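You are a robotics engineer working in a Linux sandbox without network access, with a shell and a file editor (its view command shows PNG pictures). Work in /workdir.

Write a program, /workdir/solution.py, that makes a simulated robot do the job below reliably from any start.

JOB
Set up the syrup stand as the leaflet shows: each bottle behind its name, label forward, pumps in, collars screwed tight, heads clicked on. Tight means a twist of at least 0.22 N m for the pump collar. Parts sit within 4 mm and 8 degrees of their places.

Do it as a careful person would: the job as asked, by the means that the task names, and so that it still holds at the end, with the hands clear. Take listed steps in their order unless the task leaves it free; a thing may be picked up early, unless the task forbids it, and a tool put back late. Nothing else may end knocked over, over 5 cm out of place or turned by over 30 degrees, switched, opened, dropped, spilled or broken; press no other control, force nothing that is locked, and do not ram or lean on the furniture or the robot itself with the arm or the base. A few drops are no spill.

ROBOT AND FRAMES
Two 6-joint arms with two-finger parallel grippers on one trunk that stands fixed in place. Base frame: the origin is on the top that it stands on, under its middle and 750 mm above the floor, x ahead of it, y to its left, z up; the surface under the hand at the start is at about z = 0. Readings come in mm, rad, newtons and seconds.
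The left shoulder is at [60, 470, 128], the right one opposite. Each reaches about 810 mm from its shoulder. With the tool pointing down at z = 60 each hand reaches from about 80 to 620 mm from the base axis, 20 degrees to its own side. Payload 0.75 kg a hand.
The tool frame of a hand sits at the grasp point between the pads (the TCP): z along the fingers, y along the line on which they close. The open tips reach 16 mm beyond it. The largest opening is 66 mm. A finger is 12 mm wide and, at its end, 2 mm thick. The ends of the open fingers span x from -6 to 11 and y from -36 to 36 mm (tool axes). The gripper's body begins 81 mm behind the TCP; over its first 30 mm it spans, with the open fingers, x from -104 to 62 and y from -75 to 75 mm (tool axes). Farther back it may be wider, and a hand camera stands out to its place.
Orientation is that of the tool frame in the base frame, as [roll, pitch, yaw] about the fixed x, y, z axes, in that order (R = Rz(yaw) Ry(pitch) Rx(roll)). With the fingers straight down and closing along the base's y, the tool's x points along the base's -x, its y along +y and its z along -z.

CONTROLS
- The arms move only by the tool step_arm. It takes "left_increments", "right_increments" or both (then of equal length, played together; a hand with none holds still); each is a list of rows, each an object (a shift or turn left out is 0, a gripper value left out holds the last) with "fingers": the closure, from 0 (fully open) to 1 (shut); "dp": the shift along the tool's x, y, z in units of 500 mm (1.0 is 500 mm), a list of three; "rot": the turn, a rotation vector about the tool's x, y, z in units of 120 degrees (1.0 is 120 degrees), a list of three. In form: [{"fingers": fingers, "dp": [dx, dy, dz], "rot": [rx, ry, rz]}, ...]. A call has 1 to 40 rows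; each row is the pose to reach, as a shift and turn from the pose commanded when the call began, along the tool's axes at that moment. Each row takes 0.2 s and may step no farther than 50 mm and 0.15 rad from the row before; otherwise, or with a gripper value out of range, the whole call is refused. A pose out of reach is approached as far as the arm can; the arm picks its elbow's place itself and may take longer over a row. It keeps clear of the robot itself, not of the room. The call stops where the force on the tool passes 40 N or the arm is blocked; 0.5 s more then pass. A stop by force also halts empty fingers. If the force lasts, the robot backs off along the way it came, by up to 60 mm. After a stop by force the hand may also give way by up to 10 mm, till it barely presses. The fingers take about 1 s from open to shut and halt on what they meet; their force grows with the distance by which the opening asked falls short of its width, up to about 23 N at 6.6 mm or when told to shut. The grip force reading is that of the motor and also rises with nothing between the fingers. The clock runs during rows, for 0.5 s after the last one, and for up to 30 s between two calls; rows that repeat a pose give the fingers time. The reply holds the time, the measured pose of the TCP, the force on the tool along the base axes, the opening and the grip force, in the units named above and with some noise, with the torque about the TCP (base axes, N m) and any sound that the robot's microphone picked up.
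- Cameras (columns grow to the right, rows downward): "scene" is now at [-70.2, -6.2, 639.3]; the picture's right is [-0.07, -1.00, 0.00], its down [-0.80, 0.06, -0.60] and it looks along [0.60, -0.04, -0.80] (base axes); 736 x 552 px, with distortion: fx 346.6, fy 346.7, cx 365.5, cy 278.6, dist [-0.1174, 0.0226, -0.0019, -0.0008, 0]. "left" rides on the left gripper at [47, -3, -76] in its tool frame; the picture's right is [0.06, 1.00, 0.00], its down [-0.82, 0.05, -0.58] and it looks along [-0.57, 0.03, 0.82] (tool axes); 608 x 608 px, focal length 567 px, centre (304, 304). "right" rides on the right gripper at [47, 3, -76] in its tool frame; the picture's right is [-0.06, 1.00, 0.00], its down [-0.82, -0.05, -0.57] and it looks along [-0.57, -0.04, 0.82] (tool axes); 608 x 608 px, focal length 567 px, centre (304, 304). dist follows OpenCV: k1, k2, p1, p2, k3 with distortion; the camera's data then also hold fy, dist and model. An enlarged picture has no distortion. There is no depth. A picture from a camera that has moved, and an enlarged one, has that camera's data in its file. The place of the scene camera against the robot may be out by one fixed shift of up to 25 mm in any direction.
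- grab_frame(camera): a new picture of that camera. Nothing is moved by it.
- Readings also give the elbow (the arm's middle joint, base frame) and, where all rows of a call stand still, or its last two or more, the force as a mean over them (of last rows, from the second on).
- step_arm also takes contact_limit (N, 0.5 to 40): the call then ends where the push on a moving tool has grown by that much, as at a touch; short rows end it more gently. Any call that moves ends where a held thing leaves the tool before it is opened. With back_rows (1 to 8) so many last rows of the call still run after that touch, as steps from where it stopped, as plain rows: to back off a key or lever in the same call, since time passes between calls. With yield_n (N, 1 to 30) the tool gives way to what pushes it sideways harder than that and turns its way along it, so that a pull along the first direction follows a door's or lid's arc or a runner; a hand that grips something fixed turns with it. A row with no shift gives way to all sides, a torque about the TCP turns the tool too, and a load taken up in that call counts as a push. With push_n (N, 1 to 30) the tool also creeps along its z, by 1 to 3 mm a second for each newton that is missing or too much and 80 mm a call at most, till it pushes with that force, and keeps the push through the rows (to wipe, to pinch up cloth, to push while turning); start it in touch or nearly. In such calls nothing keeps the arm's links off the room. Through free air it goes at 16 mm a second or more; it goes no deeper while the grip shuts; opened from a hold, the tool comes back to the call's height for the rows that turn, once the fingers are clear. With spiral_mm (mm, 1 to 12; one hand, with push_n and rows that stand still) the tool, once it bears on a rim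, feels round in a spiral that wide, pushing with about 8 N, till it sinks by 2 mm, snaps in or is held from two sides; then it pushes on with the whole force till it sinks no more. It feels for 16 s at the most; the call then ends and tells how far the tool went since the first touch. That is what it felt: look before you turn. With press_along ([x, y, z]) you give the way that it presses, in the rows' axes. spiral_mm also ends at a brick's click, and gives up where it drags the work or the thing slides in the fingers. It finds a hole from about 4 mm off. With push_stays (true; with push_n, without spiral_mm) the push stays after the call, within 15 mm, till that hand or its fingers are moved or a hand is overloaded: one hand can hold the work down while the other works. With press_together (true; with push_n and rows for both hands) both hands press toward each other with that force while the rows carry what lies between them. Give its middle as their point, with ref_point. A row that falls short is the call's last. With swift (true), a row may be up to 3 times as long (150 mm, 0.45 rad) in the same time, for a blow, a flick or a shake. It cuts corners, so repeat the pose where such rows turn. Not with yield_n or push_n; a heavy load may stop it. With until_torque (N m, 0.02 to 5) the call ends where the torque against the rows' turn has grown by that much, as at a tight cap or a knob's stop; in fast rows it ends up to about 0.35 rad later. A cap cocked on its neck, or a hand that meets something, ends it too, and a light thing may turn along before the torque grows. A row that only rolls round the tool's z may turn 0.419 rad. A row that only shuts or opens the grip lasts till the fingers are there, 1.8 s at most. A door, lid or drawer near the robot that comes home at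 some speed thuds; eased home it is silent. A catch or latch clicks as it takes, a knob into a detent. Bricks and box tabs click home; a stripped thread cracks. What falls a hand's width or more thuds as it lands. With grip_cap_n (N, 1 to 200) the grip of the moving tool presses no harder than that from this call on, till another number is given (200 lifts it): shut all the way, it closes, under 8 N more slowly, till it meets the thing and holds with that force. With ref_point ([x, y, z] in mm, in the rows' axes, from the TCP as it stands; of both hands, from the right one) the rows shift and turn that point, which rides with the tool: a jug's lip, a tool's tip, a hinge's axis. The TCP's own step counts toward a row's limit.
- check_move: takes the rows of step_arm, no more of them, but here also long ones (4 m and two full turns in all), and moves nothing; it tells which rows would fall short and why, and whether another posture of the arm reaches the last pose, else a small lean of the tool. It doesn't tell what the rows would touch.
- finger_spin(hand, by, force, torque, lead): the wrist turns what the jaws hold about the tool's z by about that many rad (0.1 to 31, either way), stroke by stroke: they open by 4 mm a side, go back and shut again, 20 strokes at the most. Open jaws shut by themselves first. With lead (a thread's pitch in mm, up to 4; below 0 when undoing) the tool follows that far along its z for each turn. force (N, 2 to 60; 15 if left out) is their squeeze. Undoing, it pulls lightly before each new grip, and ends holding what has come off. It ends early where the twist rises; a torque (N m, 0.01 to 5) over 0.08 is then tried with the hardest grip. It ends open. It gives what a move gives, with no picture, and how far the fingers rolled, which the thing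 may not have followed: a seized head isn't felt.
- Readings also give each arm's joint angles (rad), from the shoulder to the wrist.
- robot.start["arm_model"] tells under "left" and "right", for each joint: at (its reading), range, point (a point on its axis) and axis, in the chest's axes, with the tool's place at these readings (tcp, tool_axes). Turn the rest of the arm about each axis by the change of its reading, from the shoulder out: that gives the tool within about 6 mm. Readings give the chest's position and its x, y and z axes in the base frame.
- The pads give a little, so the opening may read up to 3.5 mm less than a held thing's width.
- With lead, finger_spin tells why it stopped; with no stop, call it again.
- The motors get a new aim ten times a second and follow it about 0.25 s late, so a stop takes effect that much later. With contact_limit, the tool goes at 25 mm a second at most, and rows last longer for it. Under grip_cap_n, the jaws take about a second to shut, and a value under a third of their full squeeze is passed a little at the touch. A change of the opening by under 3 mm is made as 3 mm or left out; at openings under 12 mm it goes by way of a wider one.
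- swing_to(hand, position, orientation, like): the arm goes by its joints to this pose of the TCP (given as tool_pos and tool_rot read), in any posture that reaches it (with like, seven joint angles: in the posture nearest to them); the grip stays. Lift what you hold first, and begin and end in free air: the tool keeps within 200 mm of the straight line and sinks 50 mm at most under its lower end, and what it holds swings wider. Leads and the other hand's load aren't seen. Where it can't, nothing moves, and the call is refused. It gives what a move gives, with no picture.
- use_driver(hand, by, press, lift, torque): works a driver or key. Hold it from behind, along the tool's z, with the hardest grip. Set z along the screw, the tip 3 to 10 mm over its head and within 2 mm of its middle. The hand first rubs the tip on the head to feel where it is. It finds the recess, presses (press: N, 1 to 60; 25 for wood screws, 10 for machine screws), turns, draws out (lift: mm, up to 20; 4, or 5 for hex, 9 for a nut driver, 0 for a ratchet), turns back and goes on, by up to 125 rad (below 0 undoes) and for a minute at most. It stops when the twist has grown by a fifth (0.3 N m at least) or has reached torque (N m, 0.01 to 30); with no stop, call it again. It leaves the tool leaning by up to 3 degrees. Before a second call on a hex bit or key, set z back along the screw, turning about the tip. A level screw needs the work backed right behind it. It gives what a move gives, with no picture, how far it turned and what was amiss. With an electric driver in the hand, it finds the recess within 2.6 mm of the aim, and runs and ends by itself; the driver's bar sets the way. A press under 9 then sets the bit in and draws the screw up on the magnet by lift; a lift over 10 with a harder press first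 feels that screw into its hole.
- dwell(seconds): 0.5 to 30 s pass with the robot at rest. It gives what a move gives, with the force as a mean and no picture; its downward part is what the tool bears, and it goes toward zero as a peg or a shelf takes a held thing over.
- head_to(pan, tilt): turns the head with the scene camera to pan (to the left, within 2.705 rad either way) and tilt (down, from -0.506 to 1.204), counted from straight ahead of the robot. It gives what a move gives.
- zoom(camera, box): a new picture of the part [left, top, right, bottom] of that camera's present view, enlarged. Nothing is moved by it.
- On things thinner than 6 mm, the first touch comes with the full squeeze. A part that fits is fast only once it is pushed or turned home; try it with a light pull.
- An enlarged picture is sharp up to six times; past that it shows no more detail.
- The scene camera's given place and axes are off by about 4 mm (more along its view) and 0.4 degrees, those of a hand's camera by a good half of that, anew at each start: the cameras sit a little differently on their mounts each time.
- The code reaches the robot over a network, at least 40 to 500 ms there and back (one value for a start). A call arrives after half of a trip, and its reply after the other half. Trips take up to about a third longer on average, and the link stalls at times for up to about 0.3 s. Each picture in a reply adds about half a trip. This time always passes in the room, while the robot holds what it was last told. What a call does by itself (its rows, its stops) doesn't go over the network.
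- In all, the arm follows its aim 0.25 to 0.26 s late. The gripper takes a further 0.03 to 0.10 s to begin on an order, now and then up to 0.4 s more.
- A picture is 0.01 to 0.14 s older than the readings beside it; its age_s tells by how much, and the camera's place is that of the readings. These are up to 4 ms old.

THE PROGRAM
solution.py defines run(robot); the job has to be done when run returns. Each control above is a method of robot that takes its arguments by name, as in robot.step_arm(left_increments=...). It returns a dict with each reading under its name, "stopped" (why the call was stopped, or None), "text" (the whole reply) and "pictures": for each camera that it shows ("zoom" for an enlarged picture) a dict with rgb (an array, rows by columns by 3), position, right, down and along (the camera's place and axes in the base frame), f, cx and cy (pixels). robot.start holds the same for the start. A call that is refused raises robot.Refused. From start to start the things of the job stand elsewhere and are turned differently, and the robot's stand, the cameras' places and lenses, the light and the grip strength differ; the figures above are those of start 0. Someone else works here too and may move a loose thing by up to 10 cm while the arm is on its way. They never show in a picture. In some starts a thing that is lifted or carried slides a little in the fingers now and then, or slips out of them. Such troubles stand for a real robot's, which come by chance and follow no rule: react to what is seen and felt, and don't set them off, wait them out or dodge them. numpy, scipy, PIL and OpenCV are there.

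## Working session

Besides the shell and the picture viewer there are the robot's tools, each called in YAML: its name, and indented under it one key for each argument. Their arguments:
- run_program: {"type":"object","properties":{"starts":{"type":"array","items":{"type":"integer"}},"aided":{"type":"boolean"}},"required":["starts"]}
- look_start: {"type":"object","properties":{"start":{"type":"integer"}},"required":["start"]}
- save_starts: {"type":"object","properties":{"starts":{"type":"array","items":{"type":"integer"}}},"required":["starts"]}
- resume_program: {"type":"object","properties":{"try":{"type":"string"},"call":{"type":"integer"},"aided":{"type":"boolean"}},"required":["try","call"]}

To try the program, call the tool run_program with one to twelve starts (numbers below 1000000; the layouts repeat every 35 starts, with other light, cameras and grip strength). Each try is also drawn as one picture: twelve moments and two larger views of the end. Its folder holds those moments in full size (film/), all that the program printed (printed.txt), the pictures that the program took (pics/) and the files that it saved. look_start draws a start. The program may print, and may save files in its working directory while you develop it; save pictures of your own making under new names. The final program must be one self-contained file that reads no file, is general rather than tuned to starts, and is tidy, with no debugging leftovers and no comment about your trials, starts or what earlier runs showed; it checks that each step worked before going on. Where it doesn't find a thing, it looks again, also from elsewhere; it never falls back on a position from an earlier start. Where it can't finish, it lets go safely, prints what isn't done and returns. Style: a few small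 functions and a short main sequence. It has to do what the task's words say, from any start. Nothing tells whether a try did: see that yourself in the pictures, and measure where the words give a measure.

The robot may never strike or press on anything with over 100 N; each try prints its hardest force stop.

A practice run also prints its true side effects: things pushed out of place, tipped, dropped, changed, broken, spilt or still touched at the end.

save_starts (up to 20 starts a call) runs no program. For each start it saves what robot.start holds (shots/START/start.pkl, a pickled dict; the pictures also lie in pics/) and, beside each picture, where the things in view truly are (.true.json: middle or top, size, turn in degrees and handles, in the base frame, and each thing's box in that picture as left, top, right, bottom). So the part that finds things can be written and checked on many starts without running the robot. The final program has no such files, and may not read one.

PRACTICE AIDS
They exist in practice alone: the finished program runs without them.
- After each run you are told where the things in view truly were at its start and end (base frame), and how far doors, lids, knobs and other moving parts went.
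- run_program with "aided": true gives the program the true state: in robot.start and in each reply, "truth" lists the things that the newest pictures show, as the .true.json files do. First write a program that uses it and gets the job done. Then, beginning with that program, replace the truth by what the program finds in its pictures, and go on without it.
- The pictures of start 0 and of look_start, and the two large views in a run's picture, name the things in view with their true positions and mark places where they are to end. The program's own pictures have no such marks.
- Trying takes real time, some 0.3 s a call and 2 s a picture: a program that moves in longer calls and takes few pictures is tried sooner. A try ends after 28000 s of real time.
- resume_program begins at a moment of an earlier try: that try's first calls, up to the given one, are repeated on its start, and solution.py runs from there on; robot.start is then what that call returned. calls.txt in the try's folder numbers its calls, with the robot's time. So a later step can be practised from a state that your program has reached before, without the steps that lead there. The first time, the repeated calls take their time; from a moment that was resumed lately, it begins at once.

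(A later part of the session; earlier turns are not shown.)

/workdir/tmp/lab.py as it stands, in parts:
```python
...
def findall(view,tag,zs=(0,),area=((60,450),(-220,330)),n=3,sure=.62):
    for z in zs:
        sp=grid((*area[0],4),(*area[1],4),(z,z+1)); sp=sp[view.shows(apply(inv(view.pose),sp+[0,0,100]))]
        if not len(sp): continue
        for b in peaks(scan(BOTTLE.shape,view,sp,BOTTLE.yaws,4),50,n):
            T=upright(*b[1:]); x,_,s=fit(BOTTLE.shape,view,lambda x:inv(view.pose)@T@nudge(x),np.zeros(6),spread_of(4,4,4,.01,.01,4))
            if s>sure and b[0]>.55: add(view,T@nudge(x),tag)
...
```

```bash
cd /workdir && cat src/f_job.py; cat dev/rec.py dev/trace.py
```

```text
# ---------------------------------------------------------------- handling

def sight(cell, arm, thing, sigmas):
    """Correct a thing's pose by a look from the hand; forget a loose one that is not there."""
    pose, support = cell.locate(arm.look(), thing, sigmas)
    if support < 0.45:
        if thing.kind is not PUMP and thing in cell.loose(thing.kind):
            cell.things.remove(thing)
        raise Trouble(f"a {thing.kind.name} is not where it should be")
    thing.pose = pose


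def gauge(cell, arm):
    """Check that the hand still holds its part and measure how; gives the picture."""
    if abs(arm.opening - arm.load.kind.width) > 4:
        raise Trouble(f"a {arm.load.kind.name} has slipped from the fingers")
    view = arm.look()
    pose, support = cell.locate(view, arm.load, (1.5, 1.5, 1.5, 1, 1.5, 2))
    if support > 0.45:
        arm.load.pose, arm.held = pose, inv(arm.tool(view.q)) @ pose
    return view


def close_in(cell, arm, thing, grasp):
    """From just above, bring the open fingers round a thing."""
    sight(cell, arm, thing, (4, 4, 2, FIXED, FIXED, 4))
    arm.move(thing.pose @ grasp @ upright(z=-30), 10)
    if arm.creep(thing.pose @ grasp, 11)[0] > 6:
        raise Trouble(f"the fingers met something on their way to a {thing.kind.name}")
    sight(cell, arm, thing, (1.5, 1.5, 1, FIXED, FIXED, 2))
    arm.settle(thing.pose @ grasp, 1.3, 3)


def pick(cell, thing, goal):
    """Lift a part with the hand and grasp that suit its goal; gives the arm."""
    cost, arm, come, hold = cell.plan(thing, thing.pose, goal)
    if cost > BLOCKED:
        raise Trouble(f"a {thing.kind.name} is out of reach")
    arm.grip(thing.kind.opening, grip_cap_n=200)
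    cell.travel(arm, thing.pose @ come @ upright(z=-HOVER))
    close_in(cell, arm, thing, come)
    held = inv(arm.tool()) @ thing.pose @ come @ inv(hold)
    arm.grip(0)
    if abs(arm.opening - thing.kind.width) > 4:
        raise Trouble(f"the fingers missed a {thing.kind.name}")
    arm.load, arm.origin = thing, thing.pose
    arm.held = upright(y=-apply(held, [0, 0, thing.kind.grip])[1]) @ held
    arm.move(raised(arm.tool(), thing.kind.stages[0]), 15)
    gauge(cell, arm)
    return arm


def line_up(cell, arm, goal, base):
    """Bring the held part over its goal; gives the goal as the hand's camera finds it."""
    T = raised(goal, arm.load.kind.stages[0]) @ inv(arm.held)
    if base and arm.load.kind in (COLLAR, HEAD):
        aside = arm.aimed(T, apply(base.pose, [0, 0, base.kind.grip]) * [1, 1, 0] + [0, 0, 165], 22)
        T = aside if cell.cost(arm, aside[None], arm.opening, loaded=True)[0] < 60 else T
    cell.travel(arm, T)
    view = gauge(cell, arm)
    pose, support = cell.locate(view, base, (1.5, 1.5, 1, FIXED, FIXED, 0.3)) if base else (None, 0)
    return frame((pose - base.pose)[:3, 3]) @ goal if support > 0.5 else goal


def lower(arm, goal, snaps):
    """Lower the held part till it is home; tells whether it got there."""
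    over = lambda height: raised(goal, height) @ inv(arm.held)
    arm.move(over(arm.load.kind.stages[1]), 10)
    for height in arm.load.kind.stages[1:]:
        if arm.tool()[2, 3] > over(height + 8)[2, 3] and arm.creep(over(height))[0] > 5:
            return False
        arm.settle(over(height), 0.9, 4)
    left, _ = arm.creep(over(-3))
    return left < 13 and arm.creep(over(-20), 4, 17)[1] if snaps else left < 8


def place(cell, arm, goal, base=None):
    """Put the held part at `goal` and let go; `base` is the thing that it goes into or onto."""
    thing, kind = arm.load, arm.load.kind
    if len(kind.yaws) == 1:
        turns = np.array([upright(yaw=yaw) for yaw in YAWS])
        cost = cell.site_cost(arm, kind, goal, turns @ inv(arm.held))
        goal = goal @ turns[np.argmin(cost + 0.03 * np.abs(wrap(YAWS + yaw_of(goal) - yaw_of(thing.pose))))]
    for _ in range(3):
        aim = line_up(cell, arm, goal, base)
        if lower(arm, aim, base and kind is HEAD):
            thing.pose, arm.load = aim, None
            arm.grip(kind.opening)
            return arm.move(arm.tool() @ upright(z=-HOVER), 15)
        arm.move(at_least(arm.tool(), (raised(aim, kind.stages[0]) @ inv(arm.held))[2, 3]), 10)
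    raise Trouble(f"a {kind.name} does not go home")


def ease(cell, thing, goal, direct):
    """Set a part down elsewhere first if that makes its way much easier than `direct`."""
    if direct > 90:
        cost, site = cell.halfway(thing, goal)
        if cost + 50 < direct:
            place(cell, pick(cell, thing, site), site)


def put_on(cell, thing, slot):
    """Bring a part to its place in a slot and check that it sits there."""
    goal = cell.seat(slot, thing.kind.seat)
    if thing.kind is not PUMP:
        ease(cell, thing, goal, cell.plan(thing, thing.pose, goal)[0])
    arm = pick(cell, thing, goal)
    place(cell, arm, goal, slot.parts[-1] if slot.parts else cell.stand)
    sight(cell, arm, thing, (1.5, 1.5, 2.5, 1, 1, 3))
    if abs(thing.pose[2, 3] - goal[2, 3]) > 4 or apart(thing.pose, goal) > 5:
        raise Trouble(f"a {thing.kind.name} does not sit right")
    slot.parts.append(thing)


def recover(cell):
    """Put back what a hand still holds, and draw the hands clear."""
    for arm in cell.arms:
        if arm.load and abs(arm.opening - arm.load.kind.width) > 4:
            cell.things.remove(arm.load)
            arm.load = None
        if arm.load:
            place(cell, arm, arm.origin)
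        elif arm.tool()[2, 3] < CRUISE:
            arm.grip(max(arm.opening + 12, 40) if arm.opening < 36 else arm.opening, grip_cap_n=200)
            arm.move(at_least(arm.tool(), CRUISE), 15)


# ---------------------------------------------------------------- the steps of the leaflet

def turn_to_label(cell, bottle):
    """Look at a bottle's faces till it is clear which has the label; its x then points that way."""
    cell.read_faces(cell.zoom(apply(bottle.pose, box(-45, 45, -45, 45, 0, 140))), bottle)
    for yaw in sorted(range(0, 360, 90), key=lambda yaw: -abs(wrap(yaw_of(bottle.pose) + yaw))):
        if not any(bottle.faces.values()) and len(bottle.faces) < 3 and yaw not in bottle.faces:
            view = cell.observe(apply(bottle.pose, [0, 0, 70]), yaw_of(bottle.pose) + yaw + 180, 15)
            pose, support = cell.locate(view, bottle, (4, 4, 2, FIXED, FIXED, 3))
            if support > 0.5:
                bottle.pose = pose
                cell.read_faces(view, bottle)
    yaw = max(range(0, 360, 90), key=lambda yaw: bottle.faces.get(yaw, 0.5))
    bottle.pose = bottle.pose @ upright(yaw=yaw)
    bottle.faces = {(face - yaw) % 360: score for face, score in bottle.faces.items()}


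def make_room(cell, slot):
    """Move out the small parts that will be hemmed in once a bottle stands in this slot."""
    for thing in cell.loose(COLLAR) + cell.loose(HEAD):
        if apart(thing.pose, cell.seat(slot)) < 150:
            goal = cell.seat(cell.slots[1], thing.kind.seat)
            now = cell.plan(thing, thing.pose, goal)[0]
            cell.things.append(Thing(BOTTLE, cell.seat(slot)))
            later = cell.plan(thing, thing.pose, goal)[0]
            cell.things.pop()
            if later > now + 60:
                ease(cell, thing, goal, later)


def set_bottle(cell, slot):
    make_room(cell, slot)
    bottles, slots = cell.seek(BOTTLE), [s for s in cell.slots if not s.parts]
    pairs = linear_sum_assignment([[abs(wrap(s.hue - b.hue)) for b in bottles] for s in slots])
    bottle = {slots[i]: bottles[j] for i, j in zip(*pairs)}.get(slot)
    if not bottle:
        raise Trouble("a bottle is not to be found")
    turn_to_label(cell, bottle)
    put_on(cell, bottle, slot)
    cell.survey()
    view, bottle.faces = cell.zoom(apply(bottle.pose, box(-45, 45, -45, 45, 0, 140))), {}
    bottle.pose = cell.locate(view, bottle, (1.5, 1.5, 1, FIXED, FIXED, 2))[0]
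    cell.read_faces(view, bottle)
    if not bottle.faces.get(0, True):
        slot.parts.remove(bottle)
        raise Trouble("a label does not face forward")


def easiest(cell, kind, slot):
    return min(cell.seek(kind), key=lambda t: cell.plan(t, t.pose, cell.seat(slot, kind.seat))[0])


def set_pump(cell, slot):
    put_on(cell, easiest(cell, PUMP, slot), slot)


def set_collar(cell, slot):
    put_on(cell, easiest(cell, COLLAR, slot), slot)


def tighten(arm):
    """Turn on in small steps with the full grip; tells whether the twist rose well over what is asked."""
    arm.roll(0.06)
    friction = arm.twist
    arm.grip(0, grip_cap_n=200)
    for _ in range(16):
        arm.roll(0.05)
        if arm.twist - friction > 0.33:
            return True
    return False


def screw(cell, slot):
    """Run a collar down stroke by stroke with a light grip, then tighten it."""
    collar, snug = slot.parts[2], False
    straight = lambda yaw: hand_pose([0, 0, COLLAR.grip + 8], yaw)
    arm = max(cell.arms, key=lambda arm: arm.room(upright(*collar.pose[:3, 3]) @ straight(arm.bearing(collar.pose))))
    arm.grip(COLLAR.opening)
    cell.travel(arm, upright(*collar.pose[:3, 3]) @ straight(arm.bearing(collar.pose)) @ upright(z=-HOVER))
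    collar.pose = upright(*collar.pose[:3, 3])
    close_in(cell, arm, collar, straight(arm.bearing(collar.pose)))
    for _ in range(9):
        arm.roll((-1 if snug else -2.7) - arm.q[5])
        sight(cell, arm, collar, (1.5, 1.5, 2.5, FIXED, FIXED, FIXED))
        arm.settle(collar.pose @ straight(yaw_of(arm.tool() @ DOWN)), 1.2, 3)
        if snug and tighten(arm):
            break
        arm.grip(0, grip_cap_n=10)
        snug = bool(arm.roll(2.7 - arm.q[5], push_n=3, until_torque=0.1)["stopped"])
        arm.grip(COLLAR.opening)
    else:
        raise Trouble("a collar does not get tight")
    arm.grip(COLLAR.opening)
    arm.move(raised(arm.tool(), HOVER), 15)
    sight(cell, arm, collar, (1.5, 1.5, 2.5, 1, 1, FIXED))
    if collar.pose[2, 3] - cell.seat(slot, TIGHT_SEAT)[2, 3] > 3.5:
        raise Trouble("a collar is stuck before it is down")


def set_head(cell, slot):
    put_on(cell, easiest(cell, HEAD, slot), slot)


STEPS = {"bottle in": set_bottle, "pump in": set_pump, "collar on": set_collar, "collar tight": screw,
         "head on": set_head}


def attempt(cell, step, slot):
    """Do one step; after a mishap, clear up, look round and try again."""
    for tries_left in range(4, -1, -1):
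        try:
            return step(cell, slot)
        except Trouble as trouble:
            print(f"Note: {trouble}.")
            if not tries_left:
                raise
            recover(cell)
            cell.survey()


def run(robot):
    cell = Cell(robot)
    try:
        cell.park()
        cell.find_furniture()
        cell.find_parts()
        for arm in cell.arms:
            cell.calibrate(arm)
        cell.survey()
        for step in STEPS.values():
            for slot in cell.slots if step is set_bottle else cell.slots[::-1]:
                attempt(cell, step, slot)
                slot.done += 1
    except Trouble as trouble:
        print(f"Stopped: {trouble}. Not done:", [list(STEPS)[slot.done:] for slot in cell.slots])
        recover(cell)
    cell.park()


import pickle, time, re
np.set_printoptions(suppress=True, linewidth=200, precision=2)
LOG = open('log.txt', 'w', buffering=1)
CALLS = open('moves.txt', 'w', buffering=1)
def log(*a):
    print(*[np.round(x, 2) if isinstance(x, (float, np.floating)) else x for x in a], file=LOG)
class Rec:
    """dev: records all calls"""
    def __init__(s, robot):
        s.robot, s.start, s.Refused = robot, robot.start, robot.Refused
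        s.last = None; s.n = 0; s.clock = 0; s.truth = robot.start.get('truth')
    def __getattr__(s, name):
        def call(**kw):
            s.n += 1
            r = getattr(s.robot, name)(**kw)
            s.last = r; s.clock = r.get('clock', s.clock)
            if r.get('truth'): s.truth = r['truth']
            if 'left_tool_pos' in r:
                for h in ('left','right'):
                    if h+'_increments' in kw: print(s.n,name,h,len(kw[h+'_increments']),r[h+'_tool_pos'],r[h+'_ft_force'],r[h+'_moment'],r[h+'_opening'],r[h+'_gripper_force'],r['stopped'] or '',file=CALLS)
            extra = [l for l in r['text'].split('\n') if l and not l.startswith(('left_', 'right_', 'chest', 'head pan', 'clock', 'left joints', 'right joints', 'stops so far', 'taken', 'truth')) and 'of its own' not in l]
            if extra and name != 'check_move': log('      [%d %s t=%.0f]' % (s.n, name, s.clock), ' | '.join(extra).replace('the force on the tool changed by as much as was asked','CONTACT').split('; the commanded')[0][:160], 'SNAP' if 'snap' in r['text'] else '', re.findall('heard.*', r['text']) or '')
            return r
        return call
def overlay(v, items, s=1.5, im=None):
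    if im is None: im = cv2.resize((255*(v.rgb/255.)**.6).astype(np.uint8), None, fx=s, fy=s, interpolation=cv2.INTER_CUBIC)
    for n, (shape, M) in enumerate(items):
        Q = apply(M, shape.points[shape.outline(inv(M)[:3, 3])])
        for a, b in v.pixels(Q[v.shows(Q)]):
            cv2.circle(im, (int(round(((a+.5)*s-.5)*16)), int(round(((b+.5)*s-.5)*16))), 10, [(255,255,0),(0,255,255),(255,0,255)][n % 3], -1, cv2.LINE_AA, 4)
    return im


import traceback
_ROBOT=[None]; _N=[0]; SAVE=True; DATA=True; _KINDS=[STAND,RACK,LEAFLET,BOTTLE,PUMP,COLLAR,HEAD,ARM_BASE,MAST]
def _p(T): return '(%.1f %.1f %.1f yaw %.0f lean %.1f)'%(*T[:3,3],yaw_of(T),lean_of(T))
def _t(T): return '(%.1f %.1f %.1f yaw %.0f tilt %.0f)'%(*T[:3,3],yaw_of(T@DOWN),lean_of(T@DOWN))
def _at(): return '#%d t%.0f'%(_ROBOT[0].n,_ROBOT[0].clock)
def _wrap(owner,name,after=None,before=None):
    f=owner[name] if isinstance(owner,dict) else getattr(owner,name)
    def g(*a,**k):
        st=before(*a,**k) if before else None
        r=f(*a,**k)
        if after: after(r,st,*a,**k)
        return r
    if isinstance(owner,dict): owner[name]=g
    else: setattr(owner,name,g)
def _loc(r,st,cell,view,thing,sig,**k):
    if sys._getframe(2).f_code.co_name in ('find','<genexpr>'): return
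    D=inv(thing.pose)@r[0]; tag=''
    if hasattr(view,'q'):
        _N[0]+=1; tag='o%03d_%s'%(_N[0],thing.kind.name)
        if DATA: pickle.dump(dict(png=cv2.imencode('.png',view.rgb)[1],f=view.f,centre=view.centre,cam=view.pose,fingers=[T for _,T in view.fingers],blockers=[(next((k.name for k in _KINDS if k.shape is s),None),T) for s,T in view.blockers],prior=thing.pose,pose=r[0],sig=sig,who=sys._getframe(2).f_code.co_name),open(tag+'.pkl','wb'))
        if SAVE: cv2.imwrite(tag+'.jpg',overlay(view,[(thing.kind.shape,inv(view.pose)@r[0])],1)[:,:,::-1],[1,80])
    log('   ',_at(),'locate',tag or 'scene '+thing.kind.name,_p(r[0]),'moved',(r[0]-thing.pose)[:3,3].round(1),np.degrees(rotvec(D)).round(1),'sup %.2f'%r[1])
_wrap(Eyes,'locate',_loc)
_wrap(Eyes,'find',lambda r,st,c,kind,*a:log(_at(),'FOUND',kind.name,[(_p(t.pose),round(float(t.quality),2),round(t.hue)) for t in r]))
_wrap(Eyes,'read_faces',lambda r,st,c,v,b:log('   faces',{k:round(float(x),2) for k,x in b.faces.items()}))
_wrap(Eyes,'find_furniture',lambda r,st,c:log('slots',[round(s.hue) for s in c.slots],'stand',_p(c.stand.pose),'sunk',c.sunk))
_wrap(Cell,'travel',lambda r,st,c,arm,T:log('  ',_at(),'travel',arm.name,_t(T)))
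_wrap(Cell,'halfway',lambda r,st,c,t,g:log('   halfway',r[0],r[1] is not None and _p(r[1])))
_wrap(Cell,'calibrate',lambda r,st,c,arm:log('CAL',arm.name,arm.error))
_G=globals()
_wrap(_G,'fit',lambda r,st,shape,view,f,x0,*a,**k:len(x0)==18 and log('    cal sup %.2f'%r[2],r[0][:6],r[0][12:15]))
_wrap(_G,'pick',lambda arm,st,c,t,g:log('  ',_at(),'PICKED',t.kind.name,arm.name,'open',arm.opening,'grip pt',apply(arm.held,[0,0,t.kind.grip]).round(1)),lambda c,t,g:log('  ',_at(),'PICK',t.kind.name,_p(t.pose),'cost %.0f'%c.plan(t,t.pose,g)[0]))
_wrap(Arm,'creep',lambda r,st,arm,T,*a:log('    ',_at(),'creep',_ROBOT[0].n-st,'left %.1f'%r[0],'SNAP' if r[1] else '','off',(arm.tool()-T)[:3,3].round(1),_ROBOT[0].last[arm.name+'_ft_force']),lambda *a:_ROBOT[0].n)
_wrap(_G,'lower',lambda r,st,arm,*a:r or log('   ',_at(),'LOWER FAILED'))
_wrap(Arm,'settle',lambda r,st,arm,T,*a:log('    ',_at(),'settle',_ROBOT[0].n-st,(arm.tool()-T)[:3,3].round(1)),lambda *a:_ROBOT[0].n)
_wrap(Arm,'roll',lambda r,st,arm,by,**k:log('    ',_at(),'roll %.2f/%.2f twist %.2f z %.1f'%(arm.q[5]-st,by,arm.twist,arm.tool()[2,3])),lambda arm,*a,**k:arm.q[5])
_wrap(_G,'attempt',None,lambda c,step,slot:log('==',_at(),step.__name__,slot.y))
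_wrap(_G,'recover',None,lambda c:log('!! recover',_at(),sys.exc_info()[1]))
import sys
_run=run
def run(robot):
    _ROBOT[0]=Rec(robot)
    try: _run(_ROBOT[0])
    except Exception as e:
        log(traceback.format_exc()); print('CRASH',repr(e)[:200])
    log('END',_at())
```

```bash
cd /workdir && for d in runs/022_*; do echo $d; ls --time-style=full-iso -lt $d | sed -n '2p;$p'; ls $d | head -20 | tr '\n' ' '; echo; ls $d/pics | wc -l; wc -l $d/calls.txt; done; ls --time-style=full-iso -l runs | tail -12; cat runs/022_start1/log.txt | head -150
```

```text
runs/022_start1
drwxr-xr-x 2 agent agent    4096 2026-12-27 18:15:07.489127712 +0000 film
-rw-r--r-- 1 agent agent 1351239 1970-01-01 00:00:00.000000000 +0000 film.png
calls.txt film film.png log.txt moves.txt o001_bottle.jpg o001_bottle.pkl o002_bottle.jpg o002_bottle.pkl o003_bottle.jpg o003_bottle.pkl o004_bottle.jpg o004_bottle.pkl o005_bottle.jpg o005_bottle.pkl o006_stand.jpg o006_stand.pkl o007_bottle.jpg o007_bottle.pkl o008_bottle.jpg 
264
731 runs/022_start1/calls.txt
runs/022_start22
drwxr-xr-x 2 agent agent    4096 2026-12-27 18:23:08.937145308 +0000 film
-rw-r--r-- 1 agent agent 1337843 1970-01-01 00:00:00.000000000 +0000 film.png
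calls.txt film film.png log.txt moves.txt o001_bottle.jpg o001_bottle.pkl o002_bottle.jpg o002_bottle.pkl o003_bottle.jpg o003_bottle.pkl o004_bottle.jpg o004_bottle.pkl o005_stand.jpg o005_stand.pkl o006_bottle.jpg o006_bottle.pkl o007_bottle.jpg o007_bottle.pkl o008_bottle.jpg 
316
970 runs/022_start22/calls.txt
runs/022_start3
drwxr-xr-x 2 agent agent    4096 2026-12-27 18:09:31.957115448 +0000 film
-rw-r--r-- 1 agent agent 1356418 1970-01-01 00:00:00.000000000 +0000 film.png
calls.txt film film.png log.txt moves.txt o001_bottle.jpg o001_bottle.pkl o002_bottle.jpg o002_bottle.pkl o003_bottle.jpg o003_bottle.pkl o004_bottle.jpg o004_bottle.pkl o005_stand.jpg o005_stand.pkl o006_bottle.jpg o006_bottle.pkl o007_bottle.jpg o007_bottle.pkl o008_bottle.jpg 
256
662 runs/022_start3/calls.txt
drwxr-xr-x 4 agent agent  4096 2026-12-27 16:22:44.668881267 +0000 019_start9
drwxr-xr-x 4 agent agent  4096 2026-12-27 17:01:00.400965174 +0000 020_start1
drwxr-xr-x 4 agent agent  4096 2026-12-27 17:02:43.324968936 +0000 020_start3
drwxr-xr-x 4 agent agent  4096 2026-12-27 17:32:22.717033971 +0000 021_start1
drwxr-xr-x 4 agent agent  4096 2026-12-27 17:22:46.793012922 +0000 021_start3
drwxr-xr-x 4 agent agent 12288 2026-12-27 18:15:07.725127720 +0000 022_start1
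drwxr-xr-x 4 agent agent 12288 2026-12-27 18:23:09.021145311 +0000 022_start22
drwxr-xr-x 4 agent agent 12288 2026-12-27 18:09:32.205115457 +0000 022_start3
drwxr-xr-x 4 agent agent  4096 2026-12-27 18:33:38.653168324 +0000 023_start22
drwxr-xr-x 4 agent agent  4096 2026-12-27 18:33:38.589168322 +0000 023_start3
drwxr-xr-x 4 agent agent  4096 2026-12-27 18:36:23.925174365 +0000 024_start22
drwxr-xr-x 4 agent agent  4096 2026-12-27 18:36:15.645174062 +0000 024_start3
#4 t4 FOUND stand [('(265.0 -72.7 0.6 yaw 0 lean 0.0)', 0.86, 0)]
    #5 t4 locate scene stand (265.7 -73.0 -1.1 yaw 0 lean 0.0) moved [ 0.6 -0.3 -1.8] [-0. -0.  0.] sup 0.95
#5 t4 FOUND leaflet [('(562.2 38.4 0.4 yaw 3 lean 0.0)', 0.81, 0)]
#5 t4 FOUND rack [('(386.6 -302.9 -0.3 yaw 0 lean 0.0)', 0.83, 0)]
slots [127, 2, 41] stand (265.7 -73.0 0.0 yaw 0 lean 0.0) sunk -1.12
#7 t4 FOUND bottle [('(284.8 117.0 0.0 yaw 1 lean 0.0)', 0.86, 40), ('(160.5 98.4 0.4 yaw 57 lean 0.0)', 0.85, 135), ('(378.9 54.9 0.1 yaw 23 lean 0.0)', 0.84, 352)]
#7 t4 FOUND collar [('(293.3 -259.7 -0.1 yaw 0 lean 0.0)', 0.89, 0), ('(107.9 -222.1 0.2 yaw 0 lean 0.0)', 0.82, 0), ('(169.3 -202.2 -0.3 yaw 0 lean 0.0)', 0.78, 0)]
#7 t4 FOUND head [('(220.0 -330.3 -0.2 yaw -100 lean 0.0)', 0.87, 0), ('(147.3 -337.2 0.3 yaw -60 lean 0.0)', 0.85, 0), ('(307.0 -341.2 -0.3 yaw -106 lean 0.0)', 0.85, 0)]
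   #8 t52 travel left (206.0 98.3 215.0 yaw -69 tilt 0)
    cal sup 0.78 [ 0.5  -0.31 -0.07 -3.77 -1.21  0.39] [ 3.91 11.16 -0.41]
   #10 t56 travel left (141.5 0.4 215.0 yaw -34 tilt 0)
    cal sup 0.76 [ 0.66 -0.37  0.06 -3.46 -1.37  0.52] [ 2.94  9.37 -0.32]
   #12 t60 travel left (98.8 162.7 215.0 yaw -49 tilt 15)
    cal sup 0.79 [ 0.94 -0.11 -0.16 -3.31 -1.46  0.85] [-1.21  9.76  0.52]
   #14 t66 travel left (427.7 369.3 215.0 yaw -114 tilt 30)
    cal sup 0.79 [ 1.03 -0.13 -0.07 -3.34 -1.56  0.93] [-2.03  9.57  0.84]
   #16 t71 travel left (267.2 71.2 215.0 yaw -94 tilt 0)
    cal sup 0.78 [ 1.07 -0.18 -0.03 -3.32 -1.58  0.98] [-2.64  8.94  0.61]
   #18 t79 travel left (288.5 -5.2 215.0 yaw -179 tilt 30)
    cal sup 0.84 [ 1.07 -0.19  0.1  -3.27 -1.67  1.01] [-3.11  8.44  1.17]
CAL left [ 1.07 -0.19  0.1  -3.27 -1.67  1.01  0.63 -1.32 -0.36  0.06 -0.02  0.02 -3.11  8.44  1.17 -0.24  0.37  0.05]
   #22 t95 travel right (192.4 -237.0 215.0 yaw 63 tilt 0)
    cal sup 0.87 [ 1.72  0.2  -0.09 -6.25 -0.29 -1.12] [-3.39 10.62  0.08]
   #24 t100 travel right (122.3 -59.0 215.0 yaw -2 tilt 0)
    cal sup 0.89 [ 1.68  0.27 -0.25 -6.11 -0.13 -1.17] [-2.19 11.7  -0.14]
   #26 t106 travel right (80.8 -289.1 215.0 yaw 43 tilt 15)
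    cal sup 0.89 [ 1.61  0.21 -0.07 -6.   -0.25 -1.26] [-1.96 12.2   0.12]
   #28 t111 travel right (381.6 -531.0 215.0 yaw 108 tilt 30)
    cal sup 0.79 [ 1.79  0.33 -0.06 -6.03 -0.3  -1.07] [-0.82 11.38  0.06]
   #30 t117 travel right (255.5 -149.9 215.0 yaw 88 tilt 15)
    cal sup 0.90 [ 1.83  0.36 -0.22 -5.98 -0.19 -0.98] [-0.34 10.31  0.69]
   #32 t123 travel right (407.4 -159.6 215.0 yaw 173 tilt 0)
    cal sup 0.87 [ 1.86  0.41 -0.28 -5.98 -0.2  -0.93] [0.26 9.96 0.93]
CAL right [ 1.86  0.41 -0.28 -5.98 -0.2  -0.93  1.42 -1.1  -1.38 -0.02  0.04 -0.04  0.26  9.96  0.93 -0.22 -0.17  0.07]
== #36 t133 set_bottle -85
   faces {180: 0.0}
   #38 t141 travel left (3.0 189.7 215.0 yaw -33 tilt 15)
    #39 t141 locate o001_bottle (160.5 97.4 1.1 yaw 58 lean 0.0) moved [-0.  -1.   0.7] [-0.   0.   0.4] sup 0.78
   faces {180: 0.0, 90: 1.0}
   #39 t141 PICK bottle (160.5 97.4 1.1 yaw 148 lean 0.0) cost 16
   #42 t155 travel right (150.5 81.7 173.2 yaw 58 tilt 20)
    #43 t155 locate o002_bottle (160.7 97.7 2.5 yaw 148 lean 0.0) moved [0.2 0.3 1.4] [-0.  -0.   0.9] sup 0.61
     #47 t162 creep 3 left 3.9  off [0.3 0.5 4.7] [-1.3, -5.5, 1.0]
    #48 t162 locate o003_bottle (160.7 97.5 2.5 yaw 148 lean 0.0) moved [-0.1 -0.2 -0. ] [-0.  -0.  -0.4] sup 0.54
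     #51 t166 settle 3 [ 1.2 -0.6 -2.1]
    #54 t170 locate o004_bottle (161.6 95.5 38.5 yaw 149 lean 0.4) moved [ 1.5  1.7 -1.8] [-0.9  0.2  0.5] sup 0.62
   #54 t170 PICKED bottle right open 26.6 grip pt [-0.2  0.1  9. ]
   #55 t174 travel right (265.9 -161.2 184.4 yaw 90 tilt 19)
    #56 t174 locate o005_bottle (267.2 -157.1 58.4 yaw 180 lean 0.4) moved [-1.  -1.7 -1.3] [ 1.2 -0.5 -0.5] sup 0.61
    #56 t174 locate o006_stand (265.7 -73.0 0.0 yaw 0 lean 0.0) moved [0. 0. 0.] [0. 0. 0.] sup 0.00
     #61 t182 settle 4 [0.3 0.3 0.1]
     #66 t189 creep 5 left 3.6  off [-0.6  1.1  3.6] [-1.3, -1.9, 8.1]
    #69 t192 locate o007_bottle (267.7 -157.5 11.4 yaw -180 lean 0.4) moved [1.8 0.5 1.4] [-0.2  0.3 -0.1] sup 0.65
    #73 t199 locate scene bottle (266.2 -156.1 11.5 yaw -180 lean 0.4) moved [-1.5  1.4  0.1] [ 0.  -0.   0.4] sup 0.65
   faces {0: 1.0, 270: 0.0}
== #73 t199 set_bottle 0
   faces {180: 1.0}
   #74 t199 PICK bottle (378.9 54.9 0.1 yaw -157 lean 0.0) cost 19
   #76 t210 travel left (367.5 69.6 172.1 yaw -52 tilt 20)
    #77 t210 locate o008_bottle (378.3 55.0 2.8 yaw -158 lean 0.0) moved [-0.5  0.1  2.7] [ 0.   0.  -0.6] sup 0.61
     #81 t216 creep 3 left -0.5  off [-0.4 -0.  -0.6] [1.0, -0.1, 3.1]
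    #82 t216 locate o009_bottle (378.3 55.0 2.7 yaw -158 lean 0.0) moved [-0.  -0.  -0.1] [ 0.  -0.  -0.1] sup 0.49
     #82 t216 settle 0 [-0.4  0.  -0.5]
    #85 t221 locate o010_bottle (373.1 57.6 29.7 yaw -157 lean 2.3) moved [-0.8 -2.  -0.3] [ 0.1 -0.8  0.5] sup 0.57
   #85 t221 PICKED bottle left open 26.0 grip pt [-1.6 -0.2  9.7]
   #86 t225 travel left (264.5 -68.3 184.6 yaw -76 tilt 20)
    #87 t225 locate o011_bottle (268.3 -72.1 64.2 yaw 179 lean 1.2) moved [ 1.1  1.1 -0.5] [-0.6  0.3 -1.5] sup 0.55
    #87 t225 locate o012_stand (265.0 -73.6 0.1 yaw 0 lean 0.0) moved [-0.7 -0.6  0.1] [ 0.   0.  -0.1] sup 0.70
     #91 t231 settle 3 [-0.1 -0.4 -0.5]
     #95 t237 creep 4 left 16.9  off [-0.1  0.6 16.9] [-3.9, 10.6, -9.4]
    #95 t237 LOWER FAILED
   #97 t241 travel left (263.9 -68.0 185.1 yaw -74 tilt 21)
    #98 t241 locate o013_bottle (267.7 -71.7 58.9 yaw -180 lean 0.4) moved [ 0.1  0.6 -0.1] [-0.3  0.   0. ] sup 0.56
    #98 t241 locate o014_stand (265.4 -73.7 0.3 yaw 0 lean 0.0) moved [-0.3 -0.7  0.3] [-0.  -0.  -0.1] sup 0.69
     #103 t248 settle 4 [ 0.9  0.9 -1.6]
     #108 t255 creep 5 left 4.5  off [-0.7  0.6  4.5] [-1.6, 4.6, -6.4]
    #111 t259 locate o015_bottle (263.8 -70.9 11.8 yaw 179 lean 0.9) moved [-1.6  2.9  1.5] [-0.6 -0.6 -1.6] sup 0.64
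    #115 t265 locate scene bottle (262.9 -70.6 11.6 yaw -180 lean 0.9) moved [-0.9  0.3 -0.2] [ 0.  -0.   1.7] sup 0.68
   faces {0: 1.0}
== #115 t265 set_bottle 85
   faces {180: 0.0}
   #117 t274 travel left (271.6 298.9 215.0 yaw -89 tilt 15)
    #118 t274 locate o016_bottle (285.5 116.4 0.4 yaw 4 lean 0.0) moved [ 0.8 -0.6  0.4] [-0.   0.   2.4] sup 0.79
   faces {180: 0.0, 90: 0.0}
   #120 t286 travel right (289.5 -65.3 215.0 yaw 94 tilt 15)
    #121 t286 locate o017_bottle (284.8 117.6 0.5 yaw 3 lean 0.0) moved [-0.7  1.2  0.1] [ 0.   0.  -0.7] sup 0.81
   faces {180: 0.0, 90: 0.0, 270: 1.0}
   #121 t286 PICK bottle (284.8 117.6 0.5 yaw -87 lean 0.0) cost 8
   #124 t299 travel left (276.5 121.8 174.3 yaw -27 tilt 10)
    #125 t299 locate o018_bottle (284.5 117.0 2.7 yaw -87 lean 0.0) moved [-0.3 -0.5  2.2] [ 0.   0.  -0.3] sup 0.59
     #129 t306 creep 3 left 0.9  off [0.8 1.2 1. ] [0.6, -1.5, 2.4]
    #130 t306 locate o019_bottle (284.2 117.1 3.2 yaw -87 lean 0.0) moved [-0.3  0.1  0.5] [0.  0.  0.3] sup 0.60
     #133 t311 settle 3 [ 1.2  0.  -0.9]
    #136 t314 locate o020_bottle (283.0 118.6 39.0 yaw -87 lean 1.0) moved [ 2.2 -3.7  0.3] [ 0.9 -2.1 -0.4] sup 0.65
   #136 t314 PICKED bottle left open 26.6 grip pt [1.2 0.7 7.3]
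   #137 t321 travel left (264.6 12.3 183.3 yaw -119 tilt 8)
    #138 t321 locate o021_bottle (269.3 13.4 61.6 yaw -180 lean 0.8) moved [0.6 1.  0.2] [-0.5  0.2  0. ] sup 0.56
    #138 t321 locate o022_stand (265.4 -73.0 0.0 yaw 0 lean 0.0) moved [-0.3 -0.   0. ] [-0.  -0.   0.1] sup 0.68
     #143 t328 settle 4 [-0.8 -0.9 -1.6]
     #148 t336 creep 5 left 6.9  off [1.1 1.4 7. ] [-3.7, 6.8, -9.1]
    #151 t340 locate o023_bottle (266.7 13.9 12.6 yaw -179 lean 0.5) moved [1.5 1.9 2.6] [-0.4  0.1  0.9] sup 0.73
    #155 t347 locate scene bottle (264.8 14.2 12.1 yaw -179 lean 0.4) moved [-1.9  0.3 -0.5] [ 0.   0.  -0.1] sup 0.60
   faces {0: 1.0}
== #155 t347 set_pump 85
   #155 t347 PICK pump (386.6 -302.9 123.7 yaw 0 lean 0.0) cost 61
   #157 t355 travel right (370.6 -312.3 189.3 yaw 30 tilt 20)
    #158 t355 locate o024_pump (386.8 -303.4 123.0 yaw 0 lean 0.0) moved [ 0.2 -0.6 -0.7] [ 0.  0. -0.] sup 0.84
     #162 t363 creep 3 left -0.1  off [-0.5  1.1 -0. ] [-0.3, 1.0, 2.8]
    #163 t363 locate o025_pump (386.6 -303.5 123.4 yaw 0 lean 0.0) moved [-0.2 -0.   0.4] [-0.  0.  0.] sup 0.83
     #163 t363 settle 0 [-0.3  1.1 -0.4]
    #166 t368 locate o026_pump (387.6 -302.8 253.2 yaw 0 lean 0.9) moved [0.3 0.1 0.6] [-0.5  0.7 -0. ] sup 0.79
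   #166 t368 PICKED pump right open 11.7 grip pt [-0.6 -0.1  8.5]
   #167 t373 travel right (263.6 8.9 296.2 yaw 60 tilt 21)
    #168 t373 locate o027_pump (265.6 11.6 274.2 yaw 31 lean 0.2) moved [-0.  -0.2  0.2] [-0.1 -0.1  0. ] sup 0.67
    #168 t373 locate o028_bottle (264.8 14.2 12.1 yaw -179 lean 0.4) moved [0. 0. 0.] [ 0. -0.  0.] sup 0.00
     #172 t379 settle 3 [-0.7 -0.1  0.2]
     #184 t396 creep 12 left 45.0  off [ 0.5  1.  45. ] [-4.4, -9.0, -4.2]
    #184 t396 LOWER FAILED
   #186 t401 travel right (263.7 9.1 296.0 yaw 60 tilt 21)
    #187 t401 locate o029_pump (266.5 12.4 273.7 yaw 30 lean 0.3) moved [ 0.  0. -0.] [ 0.1  0.1 -0. ] sup 0.68
    #187 t401 locate o030_bottle (264.8 14.2 12.1 yaw -179 lean 0.4) moved [0. 0. 0.] [ 0. -0.  0.] sup 0.00
     #189 t404 settle 1 [ 0.2  0.5 -0.6]
     #204 t425 creep 15 left 17.5  off [ 0.  -0.  17.5] [-3.4, -8.2, -2.2]
    #204 t425 LOWER FAILED
   #206 t431 travel right (263.7 9.1 296.1 yaw 60 tilt 21)
    #207 t431 locate o031_pump (267.6 11.0 275.2 yaw 30 lean 0.3) moved [-0.  -0.   0.1] [ 0. -0. -0.] sup 0.70
    #207 t431 locate o032_bottle (264.8 14.2 12.1 yaw -179 lean 0.4) moved [0. 0. 0.] [ 0. -0.  0.] sup 0.00
     #209 t434 settle 1 [ 0.3 -0.  -0.7]
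     #221 t451 creep 12 left 44.1  off [ 0.7 -0.7 44.1] [0.2, -0.5, -4.8]
    #221 t451 LOWER FAILED
!! recover #222 t454 a pump does not go home
   #223 t459 travel right (384.9 -306.3 277.4 yaw 60 tilt 21)
    #224 t459 locate o033_pump (386.8 -304.1 257.6 yaw 31 lean 0.2) moved [-0.   0.1 -0.2] [-0.1  0.4  0. ] sup 0.74
     #227 t464 settle 2 [-0.4 -0.4 -0.6]
     #232 t470 creep 5 left 97.9  off [-1.  -0.4 97.9] [-1.2, 1.0, -4.0]
    #232 t470 LOWER FAILED
   #234 t474 travel right (384.9 -306.4 277.5 yaw 60 tilt 21)
    #235 t474 locate o034_pump (386.9 -303.2 254.9 yaw 31 lean 0.1) moved [ 0.   0.  -0.1] [-0.1  0.1  0. ] sup 0.72
     #240 t481 settle 4 [0.2 0.2 1.3]
     #257 t505 creep 17 left 3.1  off [0.5 0.5 3.1] [-1.9, -1.6, 9.6]
   #262 t514 PICK pump (386.2 -247.9 123.7 yaw 0 lean 0.0) cost 61
   #264 t522 travel right (367.6 -248.0 189.3 yaw 0 tilt 20)
    #265 t522 locate o035_pump (386.8 -249.1 123.2 yaw 0 lean 0.0) moved [ 0.6 -1.2 -0.5] [-0.  0. -0.] sup 0.87
     #269 t529 creep 3 left -1.0  off [-0.3  0.5 -1.1] [0.5, 0.1, 3.1]
    #270 t529 locate o036_pump (386.9 -249.0 123.4 yaw 0 lean 0.0) moved [0.1 0.1 0.2] [-0.  0.  0.] sup 0.85
     #272 t532 settle 2 [-0.4 -0.4 -1.1]
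    #275 t536 locate o037_pump (386.9 -249.0 254.5 yaw 1 lean 0.5) moved [-0.1 -0.1 -0.1] [-0.2  0.7  0. ] sup 0.77
   #275 t536 PICKED pump right open 11.7 grip pt [-0.8 -0.1  8.6]
   #276 t541 travel right (263.5 8.7 296.2 yaw 60 tilt 20)
    #277 t541 locate o038_pump (264.8 11.8 273.8 yaw 60 lean 0.5) moved [-0.  -0.2 -1.7] [-0.1  0.1  0. ] sup 0.70
```

```bash
cd /workdir && head -5 runs/022_start1/calls.txt | cut -c1-300; cat > tmp/tau.py <<'E'
import sys,re,numpy as np
d,a,b=sys.argv[1],int(sys.argv[2]),int(sys.argv[3])
prev=None
for l in open(d+'/moves.txt'):
    n=int(l.split()[0])
    if not a<=n<=b: continue
    h=l.split()[2]; v=[np.array(eval(x)) for x in re.findall(r'\[.*?\]',l)[:3]]
    p,F,M=v; s=np.array([60,470 if h=='left' else -470,128]); r=(p-s)/1000
    rh=np.hypot(*r[:2]); ax=np.array([r[1],-r[0],0])/rh
    t=(np.cross(r,F)+M)@ax
    print(n,h[0],l.split()[3],p,'dz %.1f'%(0 if prev is None else p[2]-prev[2]),'F',F,'up2 %.1f'%(t/rh),'r %.2f'%rh,l.split(']')[-1].strip()[:12]); prev=p
E
python3 tmp/tau.py runs/022_start1 55 68; python3 tmp/tau.py runs/022_start1 86 110;  python3 tmp/tau.py runs/022_start1 167 205
```

```text
1 3.1 s step_arm
2 4.5 s head_to
3 4.8 s grab_frame
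4 5.2 s zoom
5 17.1 s zoom
55 r 16 [ 263.3 -166.7  195.2] dz 0.0 F [ 7.1  7.8 -4.2] up2 -5.6 r 0.37 26.6 32.5
57 r 5 [ 262.1 -168.3  178.5] dz -16.7 F [ 0.6 -2.  -1.1] up2 -1.4 r 0.36 26.6 32.9
58 r 2 [ 262.8 -168.9  175.9] dz -2.6 F [ 1.1  0.9 -0.4] up2 -1.1 r 0.36 26.6 33.4
59 r 2 [ 262.  -168.6  175.4] dz -0.5 F [-3.4 -4.  -8. ] up2 -7.0 r 0.36 26.6 33.2
60 r 2 [ 261.7 -166.7  176.9] dz 1.5 F [-2.1 -1.7 -5. ] up2 -4.9 r 0.36 26.6 32.6
61 r 2 [ 262.8 -167.7  176.6] dz -0.3 F [-1.6 -1.7 -3.9] up2 -4.1 r 0.36 26.6 33.3
62 r 3 [ 263.8 -167.5  171. ] dz -5.6 F [ 1.  -1.2 -0.4] up2 -1.0 r 0.36 26.6 33.2
63 r 3 [ 262.4 -167.4  163.3] dz -7.7 F [ 0.6  0.4 -0.8] up2 -1.7 r 0.36 26.6 33.3
64 r 3 [ 262.2 -167.6  155.8] dz -7.5 F [-0.3 -0.4 -1. ] up2 -1.6 r 0.36 26.6 33.0
65 r 3 [ 262.7 -167.8  151. ] dz -4.8 F [-0.3 -0.5 -0.6] up2 -1.3 r 0.36 26.6 32.4
66 r 3 [ 263.1 -167.1  146.9] dz -4.1 F [-1.3 -1.9  8.1] up2 6.7 r 0.36 26.6 33.4
67 r 2 [ 265.8 -166.8  146.9] dz 0.0 F [0.6 0.3 2.7] up2 2.2 r 0.37 47.7 0.2
68 r 7 [ 264.1 -184.5  185.5] dz 38.6 F [ 0.7  2.3 -3.6] up2 -3.4 r 0.35 47.7 0.1
86 l 12 [264.9 -73.  189.6] dz 0.0 F [ -5.3  15.7 -10.1] up2 -8.0 r 0.58 26.0 33.0
88 l 6 [265.8 -72.2 156.7] dz -32.9 F [  5.4 -17.   -2.3] up2 -3.6 r 0.58 26.0 32.7
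89 l 3 [263.1 -72.9 163.1] dz 6.4 F [  1.1   0.5 -10.1] up2 -9.8 r 0.58 26.0 33.1
90 l 2 [264.2 -73.5 163.9] dz 0.8 F [  8.4 -20.8  -0.9] up2 -2.7 r 0.58 26.0 33.5
91 l 2 [263.8 -73.1 164.4] dz 0.5 F [  4.7 -15.   -5. ] up2 -5.6 r 0.58 26.0 33.0
92 l 3 [263.1 -72.5 157.8] dz -6.6 F [  7.5 -21.4  -1.5] up2 -3.1 r 0.58 26.0 32.3
93 l 3 [262.9 -72.9 156. ] dz -1.8 F [ 2.8 -7.8 -2.5] up2 -3.4 r 0.58 26.0 33.0
94 l 4 [263.3 -72.6 146.5] dz -9.5 F [-0.8 -0.3 -4.1] up2 -3.9 r 0.58 26.0 33.1
95 l 2 [263.6 -72.1 148.8] dz 2.3 F [-3.9 10.6 -9.4] up2 -8.6 r 0.58 26.0 32.5
96 l 7 [263.5 -71.7 177.5] dz 28.7 F [-4.5  9.3 -9.5] up2 -8.3 r 0.58 26.0 33.0
97 l 4 [265.7 -71.7 183.9] dz 6.4 F [-4.5 12.7 -9.1] up2 -7.5 r 0.58 26.0 32.6
99 l 5 [265.9 -72.3 171.4] dz -12.5 F [-0.4 -2.7 -0.3] up2 -0.8 r 0.58 26.0 33.5
100 l 3 [265.  -73.1 164.9] dz -6.5 F [-0.5 -0.3 -0.9] up2 -1.4 r 0.58 26.0 33.1
101 l 2 [264.3 -72.5 159.6] dz -5.3 F [ 2.  -7.  -4.7] up2 -4.9 r 0.58 26.0 32.4
102 l 3 [264.9 -71.7 163.1] dz 3.5 F [-0.3  2.4 -8.8] up2 -8.7 r 0.58 26.0 32.6
103 l 2 [265.1 -71.7 163.6] dz 0.5 F [ 1.5 -3.1 -6.7] up2 -7.2 r 0.58 26.0 33.2
104 l 3 [265.1 -73.7 155.5] dz -8.1 F [  5.4 -17.8  -0.5] up2 -2.0 r 0.58 26.0 32.2
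105 l 3 [263.7 -73.7 150.3] dz -5.2 F [  4.3 -14.2  -1.1] up2 -2.1 r 0.58 26.0 32.3
106 l 4 [263.6 -72.4 138.6] dz -11.7 F [  5.7 -16.7  -2.5] up2 -3.0 r 0.58 26.0 33.1
107 l 3 [263.4 -72.5 136.7] dz -1.9 F [ 0.9 -3.8 -2.5] up2 -2.2 r 0.58 26.0 33.1
108 l 2 [263.3 -72.  136.7] dz 0.0 F [-1.6  4.6 -6.4] up2 -6.0 r 0.58 26.0 33.4
109 l 2 [263.7 -73.2 137.3] dz 0.6 F [ 2.1 -7.9  0.7] up2 0.3 r 0.58 48.0 0.1
110 l 7 [259.3 -56.6 181.4] dz 44.1 F [ 1.  -5.1 -1.6] up2 -2.2 r 0.56 48.0 0.0
167 r 18 [259.3  -2.3 298.9] dz 0.0 F [-2.9 -5.4 -4.2] up2 -2.1 r 0.51 11.7 32.4
169 r 3 [259.5  -1.3 286.1] dz -12.8 F [ 6.3 11.7  5.5] up2 1.0 r 0.51 11.7 32.8
170 r 2 [259.4  -1.6 288. ] dz 1.9 F [4.3 8.1 2.2] up2 -0.9 r 0.51 11.7 33.2
171 r 2 [259.3  -1.9 291.4] dz 3.4 F [3.9 9.2 3.2] up2 -0.2 r 0.51 11.7 33.4
172 r 2 [259.1  -2.2 290.6] dz -0.8 F [ 5.9 12.4  6.5] up2 1.6 r 0.51 11.7 32.6
173 r 3 [259.2  -2.7 285.9] dz -4.7 F [ 5.1 10.3  6. ] up2 1.9 r 0.51 11.7 32.6
174 r 4 [259.6  -2.1 271.2] dz -14.7 F [4.3 8.7 1.9] up2 -1.1 r 0.51 11.7 33.2
175 r 2 [259.4  -1.5 267. ] dz -4.2 F [ 5.6 11.8  4.3] up2 0.3 r 0.51 11.7 33.0
176 r 3 [259.7  -2.3 259.9] dz -7.1 F [ 5.2 11.6  5.2] up2 1.4 r 0.51 11.7 32.8
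177 r 3 [260.1  -2.  250.1] dz -9.8 F [ 6.  11.5  4.8] up2 1.2 r 0.51 11.7 32.4
178 r 3 [259.3  -2.3 243.4] dz -6.7 F [ 5.6 11.7  3.7] up2 0.3 r 0.51 11.7 33.2
179 r 3 [260.   -1.9 236. ] dz -7.4 F [2.4 5.6 0.9] up2 -0.2 r 0.51 11.7 33.0
180 r 3 [260.2  -2.5 226.3] dz -9.7 F [5.4 9.9 3.2] up2 0.6 r 0.51 11.7 33.2
181 r 3 [260.6  -3.2 217.7] dz -8.6 F [4.5 9.9 3. ] up2 0.7 r 0.51 11.7 33.0
182 r 3 [260.6  -2.7 212.4] dz -5.3 F [1.6 4.1 2.8] up2 1.6 r 0.51 11.7 33.7
183 r 3 [261.4  -1.7 206.8] dz -5.6 F [0.7 0.2 3.1] up2 2.6 r 0.51 11.7 33.1
184 r 2 [261.6  -1.2 208.2] dz 1.4 F [-4.4 -9.  -4.2] up2 -2.2 r 0.51 11.7 32.6
185 r 13 [259.7  -1.5 297.7] dz 89.5 F [ -4.7 -10.4  -7.2] up2 -3.0 r 0.51 11.7 33.1
186 r 4 [260.2  -1.6 298.6] dz 0.9 F [-5.3 -9.1 -7.1] up2 -3.2 r 0.51 11.7 33.2
188 r 3 [261.3  -0.5 286.9] dz -11.7 F [ 6.2 11.8  6.3] up2 1.9 r 0.51 11.7 33.1
189 r 2 [260.   -1.7 289.7] dz 2.8 F [ 6.3 12.9  6. ] up2 1.1 r 0.51 11.7 33.2
190 r 3 [259.   -2.2 281.5] dz -8.2 F [ 5.3 11.9  5.4] up2 1.0 r 0.51 11.7 33.3
191 r 3 [259.6  -2.  274.8] dz -6.7 F [ 5.  11.4  5.2] up2 1.2 r 0.51 11.7 32.8
192 r 3 [259.9  -2.  264.7] dz -10.1 F [ 6.  13.   4.9] up2 0.6 r 0.51 11.7 33.0
193 r 3 [259.9  -2.8 258.9] dz -5.8 F [ 5.  11.2  4.1] up2 0.5 r 0.51 11.7 33.2
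194 r 3 [258.3  -1.  254.2] dz -4.7 F [0.4 0.5 3.8] up2 3.2 r 0.51 11.7 33.1
195 r 4 [260.9  -2.2 241.8] dz -12.4 F [0. 3. 3.] up2 1.9 r 0.51 11.7 32.7
196 r 3 [262.9  -2.6 232.3] dz -9.5 F [3.5 7.2 2.7] up2 0.9 r 0.51 11.7 33.2
197 r 3 [262.   -1.6 226. ] dz -6.3 F [ 4.9 10.5  3.1] up2 0.4 r 0.51 11.7 33.3
198 r 3 [259.9  -1.5 217.3] dz -8.7 F [ 5.5 11.8  3.2] up2 0.5 r 0.51 11.7 32.8
199 r 3 [260.8  -1.8 211.8] dz -5.5 F [ 5.5 11.1  2.6] up2 0.1 r 0.51 11.7 33.3
200 r 3 [263.2  -3.3 202.4] dz -9.4 F [ 4.3 10.   2.6] up2 0.5 r 0.51 11.7 32.9
201 r 3 [261.1  -2.6 192.8] dz -9.6 F [3.9 5.3 3.1] up2 2.0 r 0.51 11.7 32.9
202 r 3 [260.9  -2.3 191.8] dz -1.0 F [1.2 1.5 3.1] up2 2.5 r 0.51 11.7 32.8
203 r 4 [261.4  -2.3 181.2] dz -10.6 F [0.1 0.6 2.9] up2 2.4 r 0.51 11.7 32.2
204 r 2 [261.6  -2.3 180.8] dz -0.4 F [-3.4 -8.2 -2.2] up2 -1.1 r 0.51 11.7 32.9
205 r 15 [259.6  -2.1 298.4] dz 117.6 F [ -4.7 -10.4  -6.4] up2 -2.1 r 0.51 11.7 33.1
```

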